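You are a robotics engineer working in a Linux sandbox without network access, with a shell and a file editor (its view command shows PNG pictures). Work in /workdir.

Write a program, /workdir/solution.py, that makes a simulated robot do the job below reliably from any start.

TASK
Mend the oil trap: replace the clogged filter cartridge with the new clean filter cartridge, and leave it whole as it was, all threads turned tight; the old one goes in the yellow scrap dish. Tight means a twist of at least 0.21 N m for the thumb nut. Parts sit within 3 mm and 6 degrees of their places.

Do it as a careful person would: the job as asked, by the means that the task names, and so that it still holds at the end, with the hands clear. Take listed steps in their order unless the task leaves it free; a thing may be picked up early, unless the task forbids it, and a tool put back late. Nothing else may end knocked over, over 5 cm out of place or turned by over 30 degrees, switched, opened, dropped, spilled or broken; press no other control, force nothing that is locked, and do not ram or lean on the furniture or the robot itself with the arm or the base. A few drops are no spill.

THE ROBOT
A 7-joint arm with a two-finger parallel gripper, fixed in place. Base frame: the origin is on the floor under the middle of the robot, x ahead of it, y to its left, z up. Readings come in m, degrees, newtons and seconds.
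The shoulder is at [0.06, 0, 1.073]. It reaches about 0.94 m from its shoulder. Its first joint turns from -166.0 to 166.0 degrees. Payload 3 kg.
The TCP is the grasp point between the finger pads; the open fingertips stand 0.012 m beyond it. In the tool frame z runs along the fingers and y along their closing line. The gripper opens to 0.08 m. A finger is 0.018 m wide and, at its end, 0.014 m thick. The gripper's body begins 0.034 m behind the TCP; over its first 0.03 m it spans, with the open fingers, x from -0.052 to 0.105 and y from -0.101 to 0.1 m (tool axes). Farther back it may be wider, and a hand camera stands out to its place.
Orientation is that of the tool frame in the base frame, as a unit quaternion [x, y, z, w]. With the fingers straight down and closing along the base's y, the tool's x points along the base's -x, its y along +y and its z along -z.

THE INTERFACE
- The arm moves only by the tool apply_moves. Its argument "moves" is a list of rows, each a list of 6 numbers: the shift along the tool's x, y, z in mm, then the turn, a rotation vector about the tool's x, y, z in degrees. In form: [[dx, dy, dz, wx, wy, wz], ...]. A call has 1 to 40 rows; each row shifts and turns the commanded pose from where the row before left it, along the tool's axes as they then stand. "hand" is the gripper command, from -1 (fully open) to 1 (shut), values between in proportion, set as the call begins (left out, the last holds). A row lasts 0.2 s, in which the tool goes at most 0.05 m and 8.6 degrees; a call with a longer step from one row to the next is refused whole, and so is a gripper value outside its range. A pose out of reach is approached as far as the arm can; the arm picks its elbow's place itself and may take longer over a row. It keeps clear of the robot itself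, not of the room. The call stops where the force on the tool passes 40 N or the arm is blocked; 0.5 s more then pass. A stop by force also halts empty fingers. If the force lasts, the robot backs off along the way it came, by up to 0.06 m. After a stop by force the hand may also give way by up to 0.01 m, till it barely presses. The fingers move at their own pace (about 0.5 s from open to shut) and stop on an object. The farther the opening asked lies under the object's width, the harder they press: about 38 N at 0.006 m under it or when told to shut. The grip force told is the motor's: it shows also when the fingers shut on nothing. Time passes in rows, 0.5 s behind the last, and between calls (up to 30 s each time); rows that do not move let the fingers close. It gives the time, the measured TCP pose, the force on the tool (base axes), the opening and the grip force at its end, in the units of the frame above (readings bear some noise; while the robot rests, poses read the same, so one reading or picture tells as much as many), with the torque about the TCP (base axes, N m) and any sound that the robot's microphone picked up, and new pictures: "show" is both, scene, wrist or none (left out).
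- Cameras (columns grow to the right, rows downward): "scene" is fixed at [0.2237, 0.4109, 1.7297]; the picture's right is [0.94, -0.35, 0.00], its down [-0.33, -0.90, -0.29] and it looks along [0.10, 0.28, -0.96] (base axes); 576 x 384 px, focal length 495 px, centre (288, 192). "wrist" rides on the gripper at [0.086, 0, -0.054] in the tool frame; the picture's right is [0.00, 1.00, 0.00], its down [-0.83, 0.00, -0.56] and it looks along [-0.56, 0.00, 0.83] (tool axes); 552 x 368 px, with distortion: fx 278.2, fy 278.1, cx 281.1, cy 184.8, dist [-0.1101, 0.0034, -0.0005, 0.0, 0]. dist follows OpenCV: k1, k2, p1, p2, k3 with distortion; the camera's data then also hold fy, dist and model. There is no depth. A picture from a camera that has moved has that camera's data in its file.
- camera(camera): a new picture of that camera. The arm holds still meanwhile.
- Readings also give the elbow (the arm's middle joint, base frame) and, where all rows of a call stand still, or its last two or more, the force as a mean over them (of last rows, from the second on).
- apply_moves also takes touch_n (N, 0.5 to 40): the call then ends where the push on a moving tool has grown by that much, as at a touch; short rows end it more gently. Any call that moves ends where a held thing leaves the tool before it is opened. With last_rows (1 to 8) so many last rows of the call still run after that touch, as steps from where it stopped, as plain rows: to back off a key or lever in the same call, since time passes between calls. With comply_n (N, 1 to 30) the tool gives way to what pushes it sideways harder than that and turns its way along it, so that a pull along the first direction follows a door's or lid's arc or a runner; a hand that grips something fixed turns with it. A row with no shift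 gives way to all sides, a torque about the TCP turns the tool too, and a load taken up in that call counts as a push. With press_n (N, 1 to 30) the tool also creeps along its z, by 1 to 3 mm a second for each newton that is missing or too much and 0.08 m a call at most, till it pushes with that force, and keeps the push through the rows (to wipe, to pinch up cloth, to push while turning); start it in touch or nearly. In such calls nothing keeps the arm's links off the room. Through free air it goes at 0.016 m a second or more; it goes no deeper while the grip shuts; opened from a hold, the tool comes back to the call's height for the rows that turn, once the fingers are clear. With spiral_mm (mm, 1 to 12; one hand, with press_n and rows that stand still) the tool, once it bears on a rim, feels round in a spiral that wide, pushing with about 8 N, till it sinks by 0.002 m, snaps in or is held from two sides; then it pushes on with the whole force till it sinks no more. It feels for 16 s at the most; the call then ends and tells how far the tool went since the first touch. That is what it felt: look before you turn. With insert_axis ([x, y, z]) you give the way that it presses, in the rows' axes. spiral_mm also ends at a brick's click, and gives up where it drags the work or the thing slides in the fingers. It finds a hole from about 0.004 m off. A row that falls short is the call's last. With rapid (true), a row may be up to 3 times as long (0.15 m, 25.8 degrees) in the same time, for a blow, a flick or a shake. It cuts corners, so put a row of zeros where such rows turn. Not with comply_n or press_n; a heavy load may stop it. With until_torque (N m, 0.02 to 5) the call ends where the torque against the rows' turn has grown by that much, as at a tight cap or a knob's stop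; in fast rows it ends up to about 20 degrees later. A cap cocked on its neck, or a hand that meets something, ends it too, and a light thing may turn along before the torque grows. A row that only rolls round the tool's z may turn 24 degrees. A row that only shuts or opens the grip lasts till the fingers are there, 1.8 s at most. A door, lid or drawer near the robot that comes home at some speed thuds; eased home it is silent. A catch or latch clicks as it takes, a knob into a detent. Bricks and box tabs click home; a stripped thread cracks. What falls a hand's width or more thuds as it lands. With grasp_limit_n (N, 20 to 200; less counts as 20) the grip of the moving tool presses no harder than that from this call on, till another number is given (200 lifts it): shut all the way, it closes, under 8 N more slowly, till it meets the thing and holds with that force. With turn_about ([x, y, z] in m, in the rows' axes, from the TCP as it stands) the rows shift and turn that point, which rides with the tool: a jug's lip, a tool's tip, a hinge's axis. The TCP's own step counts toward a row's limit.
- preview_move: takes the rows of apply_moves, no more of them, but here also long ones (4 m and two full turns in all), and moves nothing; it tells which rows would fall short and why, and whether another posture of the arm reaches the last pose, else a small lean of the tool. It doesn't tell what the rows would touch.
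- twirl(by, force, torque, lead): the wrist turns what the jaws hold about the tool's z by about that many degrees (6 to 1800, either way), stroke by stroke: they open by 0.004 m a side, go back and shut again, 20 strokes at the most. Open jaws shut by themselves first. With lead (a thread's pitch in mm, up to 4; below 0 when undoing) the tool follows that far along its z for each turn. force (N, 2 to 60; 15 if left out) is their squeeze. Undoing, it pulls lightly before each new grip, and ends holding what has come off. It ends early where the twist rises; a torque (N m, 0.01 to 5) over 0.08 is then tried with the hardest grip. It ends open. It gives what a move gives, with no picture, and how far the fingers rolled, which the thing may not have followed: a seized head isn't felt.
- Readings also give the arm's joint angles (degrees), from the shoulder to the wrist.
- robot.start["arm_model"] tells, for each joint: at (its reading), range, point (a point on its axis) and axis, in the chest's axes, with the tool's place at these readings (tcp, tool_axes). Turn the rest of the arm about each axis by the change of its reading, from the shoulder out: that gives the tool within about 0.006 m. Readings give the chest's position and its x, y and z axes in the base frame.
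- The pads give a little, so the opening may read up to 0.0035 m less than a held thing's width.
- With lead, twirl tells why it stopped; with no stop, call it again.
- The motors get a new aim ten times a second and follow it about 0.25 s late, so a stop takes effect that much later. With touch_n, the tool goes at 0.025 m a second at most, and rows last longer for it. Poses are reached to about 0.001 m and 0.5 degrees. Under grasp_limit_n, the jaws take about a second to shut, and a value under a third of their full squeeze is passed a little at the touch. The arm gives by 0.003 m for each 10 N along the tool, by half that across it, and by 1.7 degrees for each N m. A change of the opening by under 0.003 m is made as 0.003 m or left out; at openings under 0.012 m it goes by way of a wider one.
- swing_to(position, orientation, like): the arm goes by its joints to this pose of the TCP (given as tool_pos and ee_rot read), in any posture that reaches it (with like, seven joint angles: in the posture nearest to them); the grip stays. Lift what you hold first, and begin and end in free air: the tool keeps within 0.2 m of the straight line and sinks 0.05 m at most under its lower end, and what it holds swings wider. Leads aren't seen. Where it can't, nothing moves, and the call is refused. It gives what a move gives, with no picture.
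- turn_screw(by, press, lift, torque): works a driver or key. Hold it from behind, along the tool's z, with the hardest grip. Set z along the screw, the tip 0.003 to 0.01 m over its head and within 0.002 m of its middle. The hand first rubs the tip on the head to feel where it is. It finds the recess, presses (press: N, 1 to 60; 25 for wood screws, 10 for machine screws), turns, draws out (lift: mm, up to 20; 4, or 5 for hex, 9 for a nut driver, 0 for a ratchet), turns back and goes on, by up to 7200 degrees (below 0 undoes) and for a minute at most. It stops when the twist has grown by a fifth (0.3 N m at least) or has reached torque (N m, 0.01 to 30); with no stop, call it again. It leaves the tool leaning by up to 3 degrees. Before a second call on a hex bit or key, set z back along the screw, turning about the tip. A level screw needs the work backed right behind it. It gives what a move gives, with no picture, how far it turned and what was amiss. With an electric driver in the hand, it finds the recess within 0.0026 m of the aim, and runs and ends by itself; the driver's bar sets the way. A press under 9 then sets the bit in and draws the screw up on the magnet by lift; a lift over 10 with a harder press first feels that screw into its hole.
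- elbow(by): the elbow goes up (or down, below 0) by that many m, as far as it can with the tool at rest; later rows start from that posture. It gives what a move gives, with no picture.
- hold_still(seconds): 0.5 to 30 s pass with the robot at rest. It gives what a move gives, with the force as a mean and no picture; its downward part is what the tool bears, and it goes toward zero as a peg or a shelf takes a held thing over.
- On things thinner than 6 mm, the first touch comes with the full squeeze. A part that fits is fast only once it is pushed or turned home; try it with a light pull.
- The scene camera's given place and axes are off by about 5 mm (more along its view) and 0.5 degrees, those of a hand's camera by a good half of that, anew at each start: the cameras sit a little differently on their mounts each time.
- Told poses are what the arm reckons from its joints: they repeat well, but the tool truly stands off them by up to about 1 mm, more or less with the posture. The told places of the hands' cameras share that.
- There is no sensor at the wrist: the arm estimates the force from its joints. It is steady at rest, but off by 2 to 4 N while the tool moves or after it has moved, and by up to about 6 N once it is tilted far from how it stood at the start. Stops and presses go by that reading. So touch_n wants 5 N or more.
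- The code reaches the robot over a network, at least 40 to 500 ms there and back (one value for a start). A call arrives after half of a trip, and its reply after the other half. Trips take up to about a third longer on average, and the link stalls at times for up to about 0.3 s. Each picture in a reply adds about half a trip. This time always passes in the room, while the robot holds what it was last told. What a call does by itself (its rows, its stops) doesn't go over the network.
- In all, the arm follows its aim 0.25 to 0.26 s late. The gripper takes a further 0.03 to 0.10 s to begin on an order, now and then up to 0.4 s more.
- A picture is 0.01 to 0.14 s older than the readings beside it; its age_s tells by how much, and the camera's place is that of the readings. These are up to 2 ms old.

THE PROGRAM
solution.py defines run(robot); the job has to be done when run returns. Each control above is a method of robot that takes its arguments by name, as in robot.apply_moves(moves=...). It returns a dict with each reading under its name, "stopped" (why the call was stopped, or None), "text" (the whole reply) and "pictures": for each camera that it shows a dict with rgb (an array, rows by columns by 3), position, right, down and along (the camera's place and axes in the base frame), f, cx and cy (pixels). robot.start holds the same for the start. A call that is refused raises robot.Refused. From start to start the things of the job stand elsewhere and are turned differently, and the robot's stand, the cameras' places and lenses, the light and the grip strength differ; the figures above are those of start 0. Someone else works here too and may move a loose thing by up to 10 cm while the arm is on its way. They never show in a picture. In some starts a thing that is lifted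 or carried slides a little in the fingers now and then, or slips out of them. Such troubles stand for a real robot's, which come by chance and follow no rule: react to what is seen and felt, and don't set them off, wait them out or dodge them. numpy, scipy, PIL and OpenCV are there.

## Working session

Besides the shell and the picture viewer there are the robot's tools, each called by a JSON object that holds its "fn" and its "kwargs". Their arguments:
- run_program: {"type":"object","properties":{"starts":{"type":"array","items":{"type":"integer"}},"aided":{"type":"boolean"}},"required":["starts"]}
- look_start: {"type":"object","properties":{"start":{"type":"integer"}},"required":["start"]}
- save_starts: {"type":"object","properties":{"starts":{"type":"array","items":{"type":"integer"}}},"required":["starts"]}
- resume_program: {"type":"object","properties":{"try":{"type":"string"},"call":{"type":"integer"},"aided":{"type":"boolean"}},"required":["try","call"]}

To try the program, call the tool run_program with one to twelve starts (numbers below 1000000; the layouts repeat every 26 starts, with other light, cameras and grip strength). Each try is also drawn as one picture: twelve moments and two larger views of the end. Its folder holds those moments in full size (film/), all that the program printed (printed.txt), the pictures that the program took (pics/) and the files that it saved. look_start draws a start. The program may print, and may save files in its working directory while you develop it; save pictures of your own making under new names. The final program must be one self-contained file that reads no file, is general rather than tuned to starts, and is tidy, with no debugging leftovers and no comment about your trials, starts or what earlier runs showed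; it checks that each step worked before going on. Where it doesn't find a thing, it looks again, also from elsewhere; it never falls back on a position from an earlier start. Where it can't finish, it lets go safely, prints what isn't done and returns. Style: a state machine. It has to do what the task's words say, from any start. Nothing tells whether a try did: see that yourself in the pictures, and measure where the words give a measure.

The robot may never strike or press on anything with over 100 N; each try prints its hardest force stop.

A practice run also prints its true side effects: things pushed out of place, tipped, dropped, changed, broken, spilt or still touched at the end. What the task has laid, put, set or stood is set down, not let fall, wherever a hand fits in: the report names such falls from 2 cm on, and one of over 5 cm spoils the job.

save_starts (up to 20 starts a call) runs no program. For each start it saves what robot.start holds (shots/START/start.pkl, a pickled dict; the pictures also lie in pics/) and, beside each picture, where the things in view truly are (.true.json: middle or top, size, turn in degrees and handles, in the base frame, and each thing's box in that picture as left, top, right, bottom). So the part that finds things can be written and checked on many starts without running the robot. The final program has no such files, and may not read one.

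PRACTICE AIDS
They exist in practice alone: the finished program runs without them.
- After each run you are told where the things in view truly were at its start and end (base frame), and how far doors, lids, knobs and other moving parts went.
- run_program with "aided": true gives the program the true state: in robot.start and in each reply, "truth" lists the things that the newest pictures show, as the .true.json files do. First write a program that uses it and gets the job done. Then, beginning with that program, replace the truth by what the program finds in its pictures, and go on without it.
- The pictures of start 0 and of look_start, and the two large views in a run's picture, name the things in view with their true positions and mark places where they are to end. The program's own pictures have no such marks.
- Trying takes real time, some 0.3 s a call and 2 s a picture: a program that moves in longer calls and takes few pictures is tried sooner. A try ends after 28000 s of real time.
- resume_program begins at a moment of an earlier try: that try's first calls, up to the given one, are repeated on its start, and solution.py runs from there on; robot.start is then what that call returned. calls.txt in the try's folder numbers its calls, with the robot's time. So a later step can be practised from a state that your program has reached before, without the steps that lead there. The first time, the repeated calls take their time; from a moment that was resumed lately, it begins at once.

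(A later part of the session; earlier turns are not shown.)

```bash
cd /workdir && for r in 18 31 39 45; do echo == $r; grep "TRUE\|PRINT Try\|seek" runs/033_start$r/log.txt | cut -c1-140 | grep -v "at rest \[ *-\?[0-5]\.[0-9]* *-\?[0-5]\.[0-9]* " | head -14; done
```

```text
== 18
[24 55] !! TRUE clean cartridge in hand [ 2.1 -0.7 -0.1 -0.3] [0.467, 0.627, 0.753] 0 -95.0
[126 252] !! TRUE second thumb nut in hand [1.9 1.3 0.1 0.9] [0.038, 0.719, 0.874] 1 -155.0
[137 274] !! TRUE clamp bar in hand [2.4 0.4 0.1 0. ] [0.241, 0.7, 0.857] 0 -29.0
[168 340] !! TRUE clogged cartridge in hand [1.7 1.5 0.4 0.8] [0.069, 0.817, 0.892] 1 85.0
[199 397] !! TRUE bowl in hand [  1.2  -1.8 115.8  -0. ] [0.129, 0.649, 0.761] 0 -57.0
[199 397] PRINT Trying to fit the bowl: the arm did not get where it was sent (stopped in row 5: the held thing left the tool; the commanded
[203 400] seek bowl err [-0.6  0.9 -0. ] tilt 0.0/0 (0.2s)
[405 800] seek scrap dish err [-0.6 -1.5 -0. ] tilt 0.0/None dyaw -0.1 (0.0s)
[407 801] seek clogged cartridge err [ 0.1  1.  -0. ] tilt 0.0/0 (0.0s)
[409 803] seek oil trap err [ 0.3 -0.4 -0.5] tilt 0.0/0 dyaw -0.3 (0.1s)
== 31
[123 277] !! TRUE second thumb nut in hand [  1.3   0.1 125.1  -0.3] [0.648, 0.466, 0.736] 0 168.0
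[123 277] PRINT Trying to take off the thumb nuts: the second thumb nut has slipped out of the fingers.
[127 286] seek second thumb nut err [-0.3 -0.1  0.5] tilt 0.0/0 yaw 168.0 (0.0s)
[177 402] !! TRUE clean cartridge at rest [62.6 42.4 -0.   0. ] [0.623, 0.581, 0.753] 0 -35.0
[405 907] seek scrap dish err [-0.4 -0.3  0. ] tilt 0.0/None dyaw -0.4 (0.0s)
[407 909] seek clogged cartridge err [ 0.3 -0.4 -0. ] tilt 0.0/0 (0.0s)
[409 912] seek oil trap err [ 0.   0.6 -0.5] tilt 0.0/0 dyaw -0.0 (0.1s)
== 39
[199 379] !! TRUE clamp bar in hand [ -0.5  -3.  141.2  -0.1] [0.26, 0.534, 0.734] 0 -135.0
[199 379] PRINT Trying to fit the clamp bar: the arm did not get where it was sent (stopped in row 6: the held thing left the tool; the comm
[203 383] seek clamp bar err [-0.5 -1.  -0. ] tilt 0.0/0 dyaw -0.3 (0.1s)
[212 401] !! TRUE clamp bar in hand [ 0.3  0.4  3.8 -0.1] [0.457, 0.604, 0.871] 0 -8.0
[381 714] seek scrap dish err [-0.1 -1.6  0. ] tilt 0.0/None dyaw -0.6 (0.0s)
[383 715] seek clogged cartridge err [-0.5 -1.1  0. ] tilt 0.0/0 (0.0s)
[385 717] seek oil trap err [ 0.6 -1.6 -0.5] tilt 0.0/0 dyaw -0.3 (0.1s)
== 45
[21 52] !! TRUE clean cartridge in hand [3.1 0.2 3.3 1.8] [0.555, 0.581, 0.894] 2 -10.0
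[22 59] PRINT Trying to stand the clean cartridge within reach: the clean cartridge does not come to rest at its place.
[28 82] !! TRUE clean cartridge in hand [ 4.9 -1.   2.8 -0.2] [0.213, 0.681, 0.753] 0 -63.0
[133 326] !! TRUE clamp bar in hand [-11.6   2.1  47.6  -0.1] [0.357, 0.678, 0.827] 0 39.0
[133 326] PRINT Trying to take off the clamp bar: the arm did not get where it was sent (stopped in row 5: the held thing left the tool; the
[134 327] !! TRUE clamp bar at rest [ 6.4  9.8 93.   0. ] [0.357, 0.678, 0.827] 0 39.0
[229 521] !! TRUE clamp bar in hand [ 0.3  0.1  2.4 -0.1] [0.357, 0.678, 0.872] 0 40.0
[403 886] seek scrap dish err [1.5 0.  0. ] tilt 0.0/None dyaw -0.3 (0.0s)
[405 887] seek clogged cartridge err [1. 0. 0.] tilt 0.0/0 (0.0s)
[407 890] seek oil trap err [ 1.  -0.6 -0.5] tilt 0.0/0 dyaw -0.2 (0.1s)
```

```bash
cd /workdir && W=200 dev/lg 033_start45 14 34 all | head -36; W=200 dev/lg 033_start45 130 142 all | head -24
```

```text
[14 34] spot clean cartridge 1.32 [1.32] err [0.7 1. 0. ]
[15 36] . apply 1 [ 0.1 1.5 -0. 0.1 0.1 -0.1] {} -> [539.3 717.1 883.1] F [1.4, -0.7, 1.7] w 0.0521
[16 42] . apply 24 [57.2 0.2 98.7 0. 0.1 -0.1] {'touch_n': 11} -> [538.4 716.6 768.6] F [1.7, 0.5, 1.6] w 0.0521
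[17 42] spot clean cartridge 1.01 [1.01] err [0.2 0.4 0. ]
[18 44] . apply 1 [0. 0. 0. 0. 0. 0.] {'hand': 1.0, gl: 25} -> [538.8 716.4 768.8] F [0.5, 0.4, 1.9] w 0.0378
[18 44] clasp clean cartridge w 0.0378 err [0.8 0.3 0. ] tool-err [-0.4 -0.8 0.2] local [20.5 0.1 35.3]
[19 49] . apply 11 [ 41. -42.7 -185.4 3.6 0.1 5.7] {} -> [555.4 582.4 908.2] F [-0.2, 0.6, 1.7] w 0.0378
[20 49] see_held clean cartridge True [0.89, 1.08] err [0.6 1.1 4.4] tilt 2.0/0 tool-err [-3.3 -0.3 -3.2] local [15.7 0.3 32.2]
[21 52] !! TRUE clean cartridge in hand [3.1 0.2 3.3 1.8] [0.555, 0.581, 0.894] 2 -10.0
[21 52] . apply 1 [ 1.2 -0.2 -0.7 -0.1 2. 0.1] {} -> [555.4 580.7 909.2] F [-0.3, 2.2, 1.2] w 0.0378
[22 59] . apply 37 [ 72.4 0.5 135.9 -0. 0.1 0. ] {'touch_n': 7} -> [555.6 579.9 769. ] F [0.6, 0.8, 1.8] w 0.0378 ["stopped in row 33: the force on the tool changed by as much as was asked; the comman
[22 59] lower clean cartridge above 5.2 err [0.7 1.2 4.2] tilt 0.2/2 tool-err [-3.2 -0.4 -3. ] local [15.7 0.3 32.2]
[22 59] PRINT Trying to stand the clean cartridge within reach: the clean cartridge does not come to rest at its place.
[22 59] ===== RECOVER
[23 66] . apply 28 [ -63.7 -0.5 -118.9 0. 0. -0. ] {'touch_n': 22} -> [555.7 581.8 903.8] F [0.5, 0.3, 0.2] w 0.0378
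[23 66] ===== READY_CARTRIDGE
[24 72] . apply 11 [117.8 316.6 -64. 24.6 0.3 46.3] {} -> [213.9 682.5 903.8] F [0.1, 1.5, 1.4] w 0.0378
[25 72] see_held clean cartridge True [1.0, 1.01] err [1.7 0.2 4.5] tilt 0.5/2 tool-err [-3.6 -0.5 -3.2] local [16.3 0.5 32.4]
[26 74] . apply 1 [-0.3 -0.7 0.1 -0.2 -0.1 0.1] {} -> [214.7 682.3 903.5] F [0.3, 1.6, 0.9] w 0.0378
[27 81] . apply 36 [ 70.4 0.1 130.7 -0.1 -0.1 0. ] {'touch_n': 7} -> [214.7 682.4 769. ] F [0.7, 0.4, 1.7] w 0.0378 ["stopped in row 31: the force on the tool changed by as much as was asked; the comm
[27 81] lower clean cartridge above 4.7 err [1.4 1.1 3.7] tilt 0.2/2 tool-err [-3.3 0.5 -2.5] local [16.3 0.5 32.4]
[28 82] !! TRUE clean cartridge in hand [ 4.9 -1. 2.8 -0.2] [0.213, 0.681, 0.753] 0 -63.0
[28 82] . apply 1 [0. 0. 0. 0. 0. 0.] {'hand': -0.3, gl: 200} -> [214.7 682.3 769. ] F [0.9, 0.9, 1.2] w 0.0519
[29 85] !! TRUE clean cartridge at rest [-2.3 -1.3 0. 0. ] [0.213, 0.681, 0.753] 0 -63.0
[29 85] . apply 7 [ -53.8 -0.6 -100.6 -0. 0. -0. ] {} -> [214.3 681.8 882.7] F [1.1, 0.2, -0.2] w 0.0519
[30 85] spot clean cartridge 1.34 [1.34] err [1.2 0.9 0. ]
[30 85] let_go clean cartridge err [1.2 0.9 0. ]
[30 85] ===== BRING_TRAP_NEAR
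[30 85] ===== UNDO_NUTS
[31 86] . apply 1 [0. 0. 0. 0. 0. 0.] {'hand': -0.05, gl: 200} -> [214.3 681.8 882.6] F [1.0, 0.2, -0.2] w 0.0418
[32 93] . apply 30 [ 44.2 -30.2 -2. -51.3 27.5 -203.4] {} -> [308.7 646. 880.5] F [1.2, 1.0, 0.2] w 0.0418
[33 93] spot oil trap 1.01 [1.01] err [ 0.8 -0.2 -0.5] dyaw -0.2
[34 95] . apply 1 [ 0.7 0.5 -0. -0.2 0. 0. ] {} -> [310.1 646.3 880.2] F [0.7, 1.4, 0.5] w 0.0418
[130 317] . apply 11 [ 0.3 0.3 45.4 0.1 0. -0.2] {'touch_n': 11} -> [357.8 679.1 835.2] F [0.4, 1.7, 0.6] w 0.0418
[131 319] . apply 1 [0. 0. 0. 0. 0. 0.] {'hand': 1.0, gl: 200} -> [357.8 679. 835.2] F [0.4, 1.6, 0.6] w 0.0252
[131 319] clasp clamp bar w 0.0252 err [ 0.7 -0.1 0. ] dyaw -0.1 tool-err [-0.5 -0.5 -0. ] local [ 0.1 0. 14.2]
[132 321] . apply 8 [ 0. -0.1 -30. 0. -0. 0. ] {'touch_n': 13} -> [357.8 678.7 864.7] F [-0.6, 1.8, -3.2] w 0.0252
[133 326] !! TRUE clamp bar in hand [-11.6 2.1 47.6 -0.1] [0.357, 0.678, 0.827] 0 39.0
[133 326] . apply 21 [ 107.3 119.3 -17.6 0.3 -0.3 -141.1] {} -> [350.7 668.3 882.8] F [0.4, 1.0, 0.7] w 0.0 ['stopped in row 5: the held thing left the tool; the commanded pose is now the measured one
[133 326] PRINT Trying to take off the clamp bar: the arm did not get where it was sent (stopped in row 5: the held thing left the tool; the commanded pose is now the measured one).
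[133 326] ===== RECOVER
[134 327] !! TRUE clamp bar at rest [ 6.4 9.8 93. 0. ] [0.357, 0.678, 0.827] 0 39.0
[134 327] . apply 1 [0. 0. 0. 0. 0. 0.] {'hand': 0.0, gl: 200} -> [351. 668.3 882.8] F [-0.2, 1.2, 0.2] w 0.0399
[135 328] . apply 1 [0. 0. 0. 0. 0. 0.] {} -> [351. 668.3 882.8] F [-0.2, 1.2, 0.3] w 0.0399
[136 328] spot oil trap 1.05 [1.05] err [ 0.6 0.6 -0.5] dyaw -0.0
[137 330] . apply 2 [0. 0. 0. 0. 0. 0.] {'touch_n': 22} -> [351. 668.3 882.8] F [-0.3, 1.2, 0.3] w 0.0399
[137 330] ===== LIFT_BAR
[138 331] . apply 1 [0. 0. 0. 0. 0. 0.] {'hand': 0.0, gl: 200} -> [351. 668.3 882.8] F [-0.3, 1.3, 0.3] w 0.0399
[139 332] . apply 2 [-11.8 2.5 2.8 -0.2 -0.1 8.4] {} -> [356.5 679.1 880. ] F [-0.2, -0.1, -0.6] w 0.0399
[140 332] spot oil trap 1.03 [0.82, 1.03] err [ 1.1 0.9 -0.5] dyaw -0.1
[141 334] . apply 1 [-0.7 -0.6 0. -0.1 -0. -0. ] {} -> [357.6 677.9 880.1] F [-0.7, 0.7, -1.0] w 0.0399
[142 337] . apply 10 [-0.4 0.3 44.9 -0.1 -0. -0. ] {'touch_n': 11} -> [358.2 677.9 835.3] F [-0.1, 1.0, 0.2] w 0.0399
```

```bash
cd /workdir && wc -l src/*.py && cat src/a_geom.py src/b_parts.py
```

```text
  192 src/a_geom.py
  146 src/b_parts.py
  158 src/c_view.py
   65 src/d_find.py
  181 src/e_arm.py
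  276 src/f_bench.py
  213 src/g_eyes.py
  289 src/h_hand.py
  116 src/i_nuts.py
  228 src/j_job.py
 1864 total
from contextlib import contextmanager, suppress
from copy import copy
from enum import Enum
from functools import cache, cached_property
from itertools import islice, product

import cv2
import numpy as np
from scipy.spatial.transform import Rotation


# ------------------------------------------------------------------ geometry

UP = np.array([0.0, 0.0, 1.0])


def turn(axis, degrees):
    return Rotation.from_euler(axis, degrees, degrees=True).as_matrix()


def frame(position=(0, 0, 0), axes=np.eye(3)):
    pose = np.eye(4)
    pose[:3, :3], pose[:3, 3] = axes, position
    return pose


def upright(x, y, z, yaw=0.0):
    return frame((x, y, z), turn("z", yaw))


def nudge(step):
    """The pose of a shift (m) and a rotation vector (degrees)."""
    return frame(step[:3], Rotation.from_rotvec(step[3:], degrees=True).as_matrix())


def inverse(pose):
    return frame(-pose[:3, :3].T @ pose[:3, 3], pose[:3, :3].T)


def step_between(pose, other):
    step = inverse(pose) @ other
    return np.r_[step[:3, 3], Rotation.from_matrix(step[:3, :3]).as_rotvec(degrees=True)]


def blend(pose, other, share):
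    return pose @ nudge(step_between(pose, other) * share)


def close_by(pose, other, distance=0.008, angle=8):
    step = step_between(pose, other)
    return length(step[:3]) < distance and length(step[3:]) < angle


def carry(pose, points):
    return np.asarray(points) @ pose[:3, :3].T + pose[:3, 3]


def carry_all(poses, points):
    return np.einsum("nij,pj->npi", poses[:, :3, :3], points, optimize=True) + poses[:, None, :3, 3]


def raised(pose, height):
    return frame(UP * height) @ pose


def length(vectors):
    return np.linalg.norm(vectors, axis=-1)


def bearing(vector):
    return np.degrees(np.arctan2(vector[1], vector[0]))


def wrap(degrees, period=360.0):
    return (degrees + period / 2) % period - period / 2


def lean(pose):
    """Degrees between a pose's z axis and the vertical."""
    return np.degrees(np.arccos(np.clip(pose[2, 2], -1, 1)))


class Solid:
    """A prism along z over a rounded rectangle: a box, a cylinder or a tray."""

    def __init__(self, foot, top, half=(0, 0), radius=0.0, at=(0, 0)):
        self.foot, self.top, self.radius = foot, top, radius
        self.half, self.at = np.array(half, float), np.array(at, float)

    def moved(self, shift):
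        return Solid(self.foot + shift[2], self.top + shift[2], self.half, self.radius, self.at + shift[:2])

    def beside(self, points):
        out = np.abs(points[..., :2] - self.at) - self.half
        return length(np.maximum(out, 0)) + np.minimum(out.max(-1), 0) - self.radius

    def distance(self, points):
        return np.maximum(self.beside(points), np.maximum(self.foot - points[..., 2], points[..., 2] - self.top))

    def hides(self, points, eye, margin):
        """Whether the prism, grown by a margin, lies between the points and the eye."""
        ways = eye - points + 1e-9
        ends = (np.array([self.foot - margin, self.top + margin]) - points[:, 2:]) / ways[:, 2:]
        level = length(ways[:, :2])
        nearest = ((self.at - points[:, :2]) * ways[:, :2]).sum(1) / level ** 2
        reach = (length(self.half) + self.radius + margin) / level
        first = np.max([ends.min(1), nearest - reach, 0.001 / length(ways)], 0)
        last = np.min([ends.max(1), nearest + reach, np.ones(len(points))], 0)
        path = points + np.linspace(first, last, 11)[..., None] * ways
        return (first < last) & (self.beside(path) < margin).any(0)

    def rim(self, z, spacing):
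        """Line pieces (middle, direction) round the prism at a height."""
        middles, ways = [], []
        for quarter in range(4):
            spin = turn("z", 90 * quarter)[:2, :2]
            across, along = np.roll(self.half, quarter)
            for share in shares(2 * along, spacing):
                middles.append(spin @ (across + self.radius, along * (2 * share - 1)))
                ways.append(spin[:, 1])
            for share in shares(self.radius * np.pi / 2, spacing):
                out = turn("z", 90 * share)[:2, :2]
                middles.append(spin @ ((across, along) + self.radius * out[:, 0]))
                ways.append(spin @ out[:, 1])
        return np.insert(np.array(middles) + self.at, 2, z, 1), np.insert(np.array(ways), 2, 0, 1)

    def flanks(self, eye, spacing):
        """Line pieces of the two sides that bound a cylinder as seen from the eye."""
        sight = eye[:2] - self.at
        swing = np.degrees(np.arccos(min(1.0, self.radius / length(sight))))
        middles = [(*(self.at + self.radius * turn("z", bearing(sight) + side * swing)[:2, 0]),
                    self.foot + share * (self.top - self.foot))
                   for side in (-1, 1) for share in shares(self.top - self.foot, spacing)]
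        return np.array(middles), np.tile(UP, (len(middles), 1))


def shares(span, spacing):
    count = int(np.ceil(span / spacing))
    return (np.arange(count) + 0.5) / max(count, 1)


class Shape:
    """The solids that a thing fills, and the edges and the colour by which a camera knows it."""

    def __init__(self, solids, lines=(), flanks=(), spots=(), paint=None, glass=False, crisp=0.85):
        self.solids, self.lines, self.flanks = solids, list(lines), flanks
        self.spots, self.paint, self.glass = np.array(spots), paint, glass
        self.crisp = crisp  # the support that a good picture gives its outline
        self.round = bool(flanks)
        self.height = max(solid.top for solid in solids)
        self.middle = UP * (self.height + min(solid.foot for solid in solids)) / 2
        self.span = max(length(np.abs(solid.at) + solid.half) + solid.radius for solid in solids)

    @cached_property
    def skin(self):
        return np.vstack([solid.rim(z, 0.008)[0] for solid in self.solids
                          for z in np.linspace(solid.foot, solid.top, 2 + int((solid.top - solid.foot) / 0.025))])

    def with_part(self, shape, place, outlined):
        """This shape with an upright part on it, whose edges may count as its own."""
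        whole = copy(self)
        whole.solids = self.solids + [solid.moved(place[:3, 3]) for solid in shape.solids]
        if outlined:
            whole.lines = self.lines + [(carry(place, points), ways @ place[:3, :3].T) for points, ways in shape.lines]
        return whole

    def distance(self, points):
        return np.min([solid.distance(points) for solid in self.solids], axis=0)

    def hides(self, points, eye, margin=-0.0002):
        """Whether the shape lies between the points and the eye (all in its own frame)."""
        return np.any([solid.hides(points, eye, margin) for solid in self.solids], axis=0)

    def edges(self, eye):
        """The edge pieces that show from the eye; of glass only the outer contour."""
        pieces = self.lines + [solid.flanks(eye, 0.002) for solid in self.flanks]
        points, ways = (np.vstack(column) for column in zip(*pieces))
        keep = ~self.hides(points, eye)
        if self.glass:
            keep &= ~self.hides(points, 2 * points - eye)
        return points[keep], ways[keep]


def gap(shape, pose, other, other_pose):
    """The room between two shapes; below 0 where they overlap."""
    between = inverse(other_pose) @ pose
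    return min(other.distance(carry(between, shape.skin)).min(),
               shape.distance(carry(inverse(between), other.skin)).min())


def underside(shape, pose):
    return carry(pose, shape.skin)[:, 2].min()


# ----------------------------------------------------------------- the things
# Each thing's frame stands in the middle of its foot; lengths are in metres.

def ramp(value, low, high):
    return np.clip((value - low) / (high - low), 0, 1)


def tones(rgb):
    """Brightness, blueness and greenness of colours."""
    red, green, blue = np.moveaxis(np.log(rgb + 6.0), -1, 0)
    return rgb[..., 1], blue - red, green - (red + blue) / 2


def slate(light, blue, green):
    return ramp(blue, -0.12, -0.02) * ramp(blue, 0.75, 0.6) * ramp(light, 165, 145) * ramp(light, 40, 55) \
        * ramp(np.abs(green), 0.12, 0.08)


def cobalt(light, blue, green):
    return ramp(blue, 0.1, 0.55) * ramp(light, 35, 50)


def yellow(light, blue, green):
    return ramp(green, 0.13, 0.22) * ramp(blue, -0.3, -0.5)


def pale(light, blue, green):
    return ramp(light, 85, 130) * ramp(blue, -0.5, -0.35) * ramp(np.abs(green), 0.12, 0.07)


def charcoal(light, blue, green):
    return ramp(light, 150, 120) * ramp(blue, 0.2, 0.05) * ramp(blue, -0.55, -0.4) * ramp(np.abs(green), 0.14, 0.08)


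def ashen(light, blue, green):
    return ramp(light, 15, 30) * ramp(blue, 0.2, 0.08) * ramp(blue, -0.6, -0.45) * ramp(np.abs(green), 0.13, 0.08)


def smoky(light, blue, green):
    return ramp(blue, -0.45, -0.3) * ramp(light, 200, 170) * ramp(light, 30, 45) * ramp(green, -0.08, 0.03)


def brown(light, blue, green):
    return ramp(blue, -0.1, -0.3) * ramp(green, 0.2, 0.13)


def mint(light, blue, green):
    return ramp(green, 0.06, 0.1) * ramp(blue, -0.55, -0.45)


def ring(radius, z, spacing=0.002, at=(0, 0)):
    return Solid(z, z, radius=radius, at=at).rim(z, spacing)


def patch(half_x, half_y, z, count=(4, 3)):
    return [(x, y, z) for x in np.linspace(-half_x, half_x, count[0]) for y in np.linspace(-half_y, half_y, count[1])]


BOARD_TOP = 0.728
BOARD_THICKNESS = 0.008
STUD_SPACING = 0.056
STUD_TOP = 0.117
BLOCK_TOP = 0.0344
RECESS_FLOOR = 0.027
BAR_SEAT = 0.093
NUT_SEAT = 0.105
THREAD_LENGTH = 0.007
THREAD_PITCH = 0.00125
DISH_FLOOR = 0.004
FINGERTIP = 0.012


def board_shape():
    slab = Solid(-BOARD_THICKNESS, 0, (0.25, 0.155))
    return Shape([slab], [slab.rim(0, 0.01)], spots=patch(0.235, 0.14, 0, (9, 6)), paint=slate)


def fixtures_shape():
    """The board's peg and the leaflet that leans behind it; the board's y points away from the robot."""
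    peg = Solid(0, 0.006, radius=0.012, at=(0.162, -0.07))
    leaflet = [Solid(0, top, (0.25, 0.01), at=(0, y)) for y, top in ((0.2, 0.04), (0.225, 0.11), (0.255, 0.26))]
    return Shape([peg, *leaflet])


def base_shape():
    block = Solid(0, BLOCK_TOP, (0.078, 0.046))
    barbs = Solid(0.01, 0.026, (0.101, 0.007))
    studs = [Solid(BLOCK_TOP, STUD_TOP, radius=0.004, at=(side * STUD_SPACING, 0)) for side in (-1, 1)]
    lines = [block.rim(BLOCK_TOP, 0.003), block.rim(0, 0.006), ring(0.0305, BLOCK_TOP, 0.004)]
    return Shape([block, barbs, *studs], lines, spots=patch(0.06, 0.037, BLOCK_TOP, (4, 2)), paint=pale, crisp=0.75)


def bar_shape():
    bar = Solid(0, 0.012, (0.071, 0.013))
    holes = [ring(0.0058, 0.012, 0.0015, (side * STUD_SPACING, 0)) for side in (-1, 1)]
    return Shape([bar], [bar.rim(0.012, 0.002), bar.rim(0, 0.003), *holes], spots=patch(0.035, 0.007, 0.012, (5, 2)),
                 paint=cobalt)


def nut_shape():
    head, hub = Solid(0.005, 0.015, radius=0.0141), Solid(0, 0.005, radius=0.008)
    return Shape([head, hub], [head.rim(0.015, 0.0015), head.rim(0.005, 0.002), ring(0.0045, 0.015, 0.001)], [head],
                 ring(0.009, 0.015, 0.008)[0], charcoal, crisp=0.58)


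def cartridge_shape(paint):
    caps = [Solid(0, 0.0033, radius=0.0189), Solid(0.0467, 0.05, radius=0.0189)]
    pleats = Solid(0.0033, 0.0467, radius=0.0183)
    lines = [ring(0.0189, z) for z in (0, 0.0467, 0.05)] + [ring(0.0073, z) for z in (0, 0.05)]
    spots = np.vstack([ring(0.011, z, 0.02)[0] for z in (0.012, 0.03, 0.046)])
    return Shape([*caps, pleats], lines, [pleats], spots, paint, crisp=0.6)


def bowl_shape():
    wall, crown = Solid(0, 0.0615, radius=0.029), Solid(0.0615, 0.066, radius=0.0255)
    lines = [wall.rim(0, 0.002), wall.rim(wall.top, 0.002), crown.rim(crown.top, 0.002)]
    spots = np.vstack([ring(0.018, z, 0.02)[0] for z in (0.03, 0.06)])
    return Shape([wall, crown], lines, [wall], spots, smoky, glass=True, crisp=0.36)


def dish_shape():
    tray = Solid(0, 0.024, (0.032, 0.047), 0.018)
    return Shape([tray], [tray.rim(0.024, 0.004)], spots=patch(0.025, 0.04, 0.016), paint=yellow)


def finger_solids(opening):
    """Each finger steps outward from its pad toward the gripper's body."""
    steps = ((-0.005, FINGERTIP, 0, 0.0137), (-0.012, -0.005, 0.009, 0.0195), (-0.019, -0.012, 0.012, 0.024),
             (-0.034, -0.019, 0.004, 0.027))
    return [Solid(foot, top, (0.009, (far - near) / 2), at=(0, side * (opening + near + far) / 2))
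            for side in (-1, 1) for foot, top, near, far in steps]


@cache
def hand_shape(opening):
    body = Solid(-0.11, -0.035, (0.018, 0.09), 0.01)
    plug = Solid(-0.11, -0.05, (0.012, 0.017), at=(-0.04, 0))
    camera = Solid(-0.11, -0.05, (0.038, 0.016), at=(0.067, 0))
    wrist = Solid(-0.25, -0.11, radius=0.06)
    return Shape([*finger_solids(opening), body, plug, camera, wrist])


BOARD, BASE, BAR, NUT, BOWL, DISH = board_shape(), base_shape(), bar_shape(), nut_shape(), bowl_shape(), dish_shape()
CLEAN, CLOGGED, FIXTURES = cartridge_shape(ashen), cartridge_shape(brown), fixtures_shape()
```

```bash
cd /workdir && cat src/c_view.py src/d_find.py
```

```text
# -------------------------------------------------------------------- seeing

EDGE_CONTRAST = 6.0  # grey levels across 2 px at which an edge counts half


def grain_of(rgb):
    """The direction of the edges at each pixel, as a doubled angle of length up to 1."""
    dx, dy = (cv2.Sobel(rgb, cv2.CV_32F, *order, scale=0.25) for order in ((1, 0), (0, 1)))
    xx, yy, xy = (dx * dx).sum(2), (dy * dy).sum(2), (dx * dy).sum(2)
    return cv2.GaussianBlur(np.dstack([xx - yy, 2 * xy]) / (xx + yy + 2 * EDGE_CONTRAST ** 2)[..., None], (0, 0), 1.2)


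class View:
    """A picture with its camera's place and lens."""

    def __init__(self, picture):
        self.rgb = cv2.GaussianBlur(picture["rgb"].astype(np.float32), (0, 0), 0.7)
        self.grain = grain_of(self.rgb)
        axes = Rotation.from_matrix(np.column_stack([picture[key] for key in ("right", "down", "along")]))
        self.pose = frame(picture["position"], axes.as_matrix())
        self.focal = np.array([picture["f"], picture.get("fy", picture["f"])])
        self.centre = np.array([picture["cx"], picture["cy"]])
        self.dist = np.array(picture.get("dist", np.zeros(5)))
        self.gain = 1.0  # makes up for a picture that is too dark or too bright

    def shrunk(self, scale):
        """The same view with fewer pixels."""
        if scale > 0.95:
            return self
        small = copy(self)
        small.rgb = cv2.resize(self.rgb, None, fx=scale, fy=scale, interpolation=cv2.INTER_AREA)
        small.focal, small.centre = self.focal * scale, (self.centre + 0.5) * scale - 0.5
        small.grain = grain_of(small.rgb)
        return small

    def pixels(self, points):
        """Where points given in the camera's own frame show; far outside if they cannot."""
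        depth = np.maximum(points[..., 2], 1e-4)
        x, y = points[..., 0] / depth, points[..., 1] / depth
        k1, k2, p1, p2, k3 = self.dist
        r2 = x * x + y * y
        gain = np.where(r2 < 2.4, 1 + r2 * (k1 + r2 * (k2 + r2 * k3)), 9.0)
        bent = (x * gain + 2 * p1 * x * y + p2 * (r2 + 2 * x * x), y * gain + p1 * (r2 + 2 * y * y) + 2 * p2 * x * y)
        return np.stack(bent, -1) * self.focal + self.centre

    def project(self, points):
        return self.pixels(carry(inverse(self.pose), points))

    def covers(self, pixels, margin=2):
        rows, columns = self.rgb.shape[:2]
        return ((pixels >= margin) & (pixels <= (columns - 1 - margin, rows - 1 - margin))).all(-1)

    def sample(self, pixels, image=None):
        """The picture (or an image like it) at a table of pixels; 0 outside."""
        where = np.clip(pixels, -9, 9999).astype(np.float32)
        blocks = [cv2.remap(self.rgb if image is None else image, where[first:first + 30000], None, cv2.INTER_LINEAR)
                  for first in range(0, len(where), 30000)]
        return np.concatenate(blocks)

    def painted(self, paint):
        """How well each pixel's colour goes with a paint, from 0 to 1."""
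        return paint(*tones(self.rgb * self.gain)).astype(np.float32)

    def likeness(self, points, ways):
        """How well the picture shows each row of a table of edge pieces (in the camera's frame), up to 1."""
        pixels = self.pixels(points)
        dx, dy = np.moveaxis(self.pixels(points + 1e-4 * ways) - pixels, -1, 0)
        grain, size = self.sample(pixels, self.grain), np.hypot(dx, dy) + 1e-9
        shown = np.maximum((size * self.covers(pixels, 0)).sum(1), 0.6 * np.median(size, 1) * size.shape[1])
        return ((grain[..., 0] * (dy * dy - dx * dx) - grain[..., 1] * 2 * dx * dy) / size).sum(1) / shown

    def stands_out(self, shape, seen):
        """For poses in the camera's frame: how much of the ground round the shape is of another colour than it."""
        inner = np.median(self.sample(self.pixels(carry_all(seen, shape.spots))), 1)[:, None]
        circle = ring(1.1 * np.hypot(shape.span, shape.middle[2]), 0, 0.012)[0]
        outer = self.sample(self.pixels(carry_all(seen, shape.middle[None]) + circle))
        ratio = np.log((outer + 6) / (inner + 6))
        shade = ratio.mean(-1, keepdims=True)
        return ramp(length(ratio - shade) + 0.25 * np.abs(shade[..., 0]), 0.06, 0.12).mean(1)


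class Sighting:
    """One thing in one picture; placed(x) is its pose in the camera's frame for the unknowns x."""

    def __init__(self, view, shape, placed, blockers=()):
        self.view, self.shape, self.placed, self.blockers = view, shape, placed, blockers

    def outline(self, x):
        """The edge points in plain view, with their pixels and the normals there."""
        pose = self.placed(x)
        points, ways = self.shape.edges(inverse(pose)[:3, 3])
        pixels = self.view.pixels(carry(pose, points))
        along = self.view.pixels(carry(pose, points + 1e-4 * ways)) - pixels
        keep = self.view.covers(pixels, 4)
        for shape, place in self.blockers:
            into = inverse(place)
            keep &= ~shape.hides(carry(into @ pose, points), into[:3, 3], 0.0008)
        normals = along[:, ::-1] * (1, -1) / (length(along)[:, None] + 1e-9)
        self.share = keep.mean()
        return points[keep], ways[keep], pixels[keep], normals[keep]

    def contrast(self, pixels, normals, offsets):
        """How fast the colour changes across the outline, at these offsets (px) from it."""
        across = np.r_[offsets[0] - 1, offsets[0] - 0.5, offsets, offsets[-1] + 0.5, offsets[-1] + 1]
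        line = pixels[:, None] + across[:, None] * normals[:, None]
        sideways = (normals[:, ::-1] * (1, -1))[:, None]
        colours = sum(self.view.sample(line + shift * sideways) for shift in (-1.5, 0, 1.5)) / 3
        return length(colours[:, 4:] - colours[:, :-4])

    def measure(self, x, reach):
        """Pairs the outline with the likeliest picture edge within reach (px)."""
        self.points, self.ways, pixels, self.normals = self.outline(x)
        self.found, self.trust = pixels, np.zeros(len(pixels))
        if not len(pixels):
            return
        offsets = np.arange(-reach - 0.5, reach + 0.6, 0.5)
        change = self.contrast(pixels, self.normals, offsets)
        before, here, after = change[:, :-2], change[:, 1:-1], change[:, 2:]
        merit = (here >= before) * (here > after) * here ** 2 / (here ** 2 + EDGE_CONTRAST ** 2)
        best = np.arange(len(pixels)), np.argmax(merit * np.exp(-(offsets[1:-1] / reach) ** 2), 1)
        bend = np.minimum(before[best] - 2 * here[best] + after[best], -1e-6)
        offset = offsets[1:-1][best[1]] + np.clip(0.25 * (before[best] - after[best]) / bend, -0.25, 0.25)
        self.found, self.trust = pixels + offset[:, None] * self.normals, merit[best]

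    def misfit(self, x):
        return ((self.view.pixels(carry(self.placed(x), self.points)) - self.found) * self.normals).sum(1)

    def support(self, x):
        """How well the picture bears out the visible outline, up to 1."""
        if self.share < 0.25:
            return 0.0
        pose = self.placed(x)
        return float(self.view.likeness(carry(pose, self.points)[None], self.ways[None] @ pose[:3, :3].T)[0])


def fit(sightings, spread, reaches=(6, 4, 2, 2), start=None):
    """The unknowns that lay the outlines on the picture edges; spread is how far each may be from 0."""
    spread = np.array(spread, float)
    x = np.zeros(len(spread)) if start is None else np.array(start, float)

    def misfits(at):
        return np.concatenate([sighting.misfit(at) for sighting in sightings])

    for reach in reaches:
        for sighting in sightings:
            sighting.measure(x, reach)
        trust = np.concatenate([sighting.trust for sighting in sightings])
        misfit = misfits(x)
        slopes = np.column_stack([(misfits(x + step) - misfit) * 100 for step in np.diag(spread / 100)])
        change = np.zeros(len(x))
        for _ in range(8):
            weight = trust / (1 + ((misfit + slopes @ change) / (0.4 * reach)) ** 2) ** 2
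            change = -np.linalg.solve(slopes.T @ (slopes * weight[:, None]) + np.eye(len(x)),
                                      slopes.T @ (weight * misfit) + x / spread)
        x = x + change * spread
    return x


def spun(poses, degrees):
    """The poses, each turned about its own z by its angle."""
    turns = np.tile(np.eye(4), (len(poses), 1, 1))
    turns[:, :3, :3] = Rotation.from_rotvec(np.outer(degrees, UP), degrees=True).as_matrix()
    return poses @ turns


def grid(centre, reach, step):
    """Points on a level disc."""
    line = step * np.arange(-(reach // step), reach // step + 1)
    shifts = np.stack(np.meshgrid(line, line, 0), -1).reshape(-1, 3)
    return centre + shifts[length(shifts) <= reach]


def posed(points, attitudes):
    """Poses at each of the points in each of the attitudes."""
    poses = np.tile(np.eye(4), (len(points), len(attitudes), 1, 1))
    poses[:, :, :3, :3], poses[:, :, :3, 3] = attitudes, points[:, None]
    return poses.reshape(-1, 4, 4)


def yawed(angles, axes=np.eye(3)):
    return [turn("z", angle) @ axes for angle in angles]


def likeliest(view, shape, poses, count=5, spacing=0.005, outlined=True):
    """Those of the poses at which the picture looks most like the shape, no two of them close together."""
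    seen = inverse(view.pose) @ poses
    shown = view.covers(view.pixels(carry_all(seen, shape.middle[None])[:, 0]), 0)
    poses, seen = poses[shown], seen[shown]
    if not len(poses):
        return []
    eyes = -np.einsum("nji,nj->ni", seen[:, :3, :3], seen[:, :3, 3])
    eye = np.median(eyes, 0)
    if shape.round:
        seen = spun(seen, bearing(eyes.T))
        eye = np.array([np.median(length(eyes[:, :2])), 0, eye[2]])
    score = np.ones(len(poses))
    if shape.paint:
        pixels = view.pixels(carry_all(seen, shape.spots))
        score = view.sample(pixels, view.painted(shape.paint)).sum(1) \
            / np.maximum(view.covers(pixels, 0).sum(1), 0.8 * len(shape.spots))
    if outlined:
        kept = np.argsort(-score)[:max(1, np.sum(score > 0.6 * score.max()))]
        points, ways = (part[::max(1, len(part) // 70)] for part in shape.edges(eye))
        poses, score = poses[kept], score[kept] * np.concatenate([
            view.likeness(carry_all(some, points), carry_all(some, ways) - some[:, None, :3, 3])
            for some in np.array_split(seen[kept], len(kept) // 5000 + 1)])
    found = []
    while len(found) < count and score.max() > 0:
        found.append(poses[score.argmax()])
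        score[length(poses[:, :3, 3] - found[-1][:3, 3]) < spacing] = 0
    return found


def settle(view, shape, pose, spread, axes=np.eye(3), blockers=(), reaches=(5, 3, 2)):
    """Support and pose of a shape's best fit near a pose; it may shift along and turn about the axes by spread."""
    pivot = frame(carry(pose, shape.middle), axes)
    into, rest = inverse(view.pose), inverse(pivot) @ pose
    sighting = Sighting(view, shape, lambda x: into @ pivot @ nudge(x) @ rest,
                        [(other, into @ place) for other, place in blockers])
    x = fit([sighting], np.maximum(spread, 1e-7), reaches)
    return sighting.support(x), pivot @ nudge(x) @ rest
```

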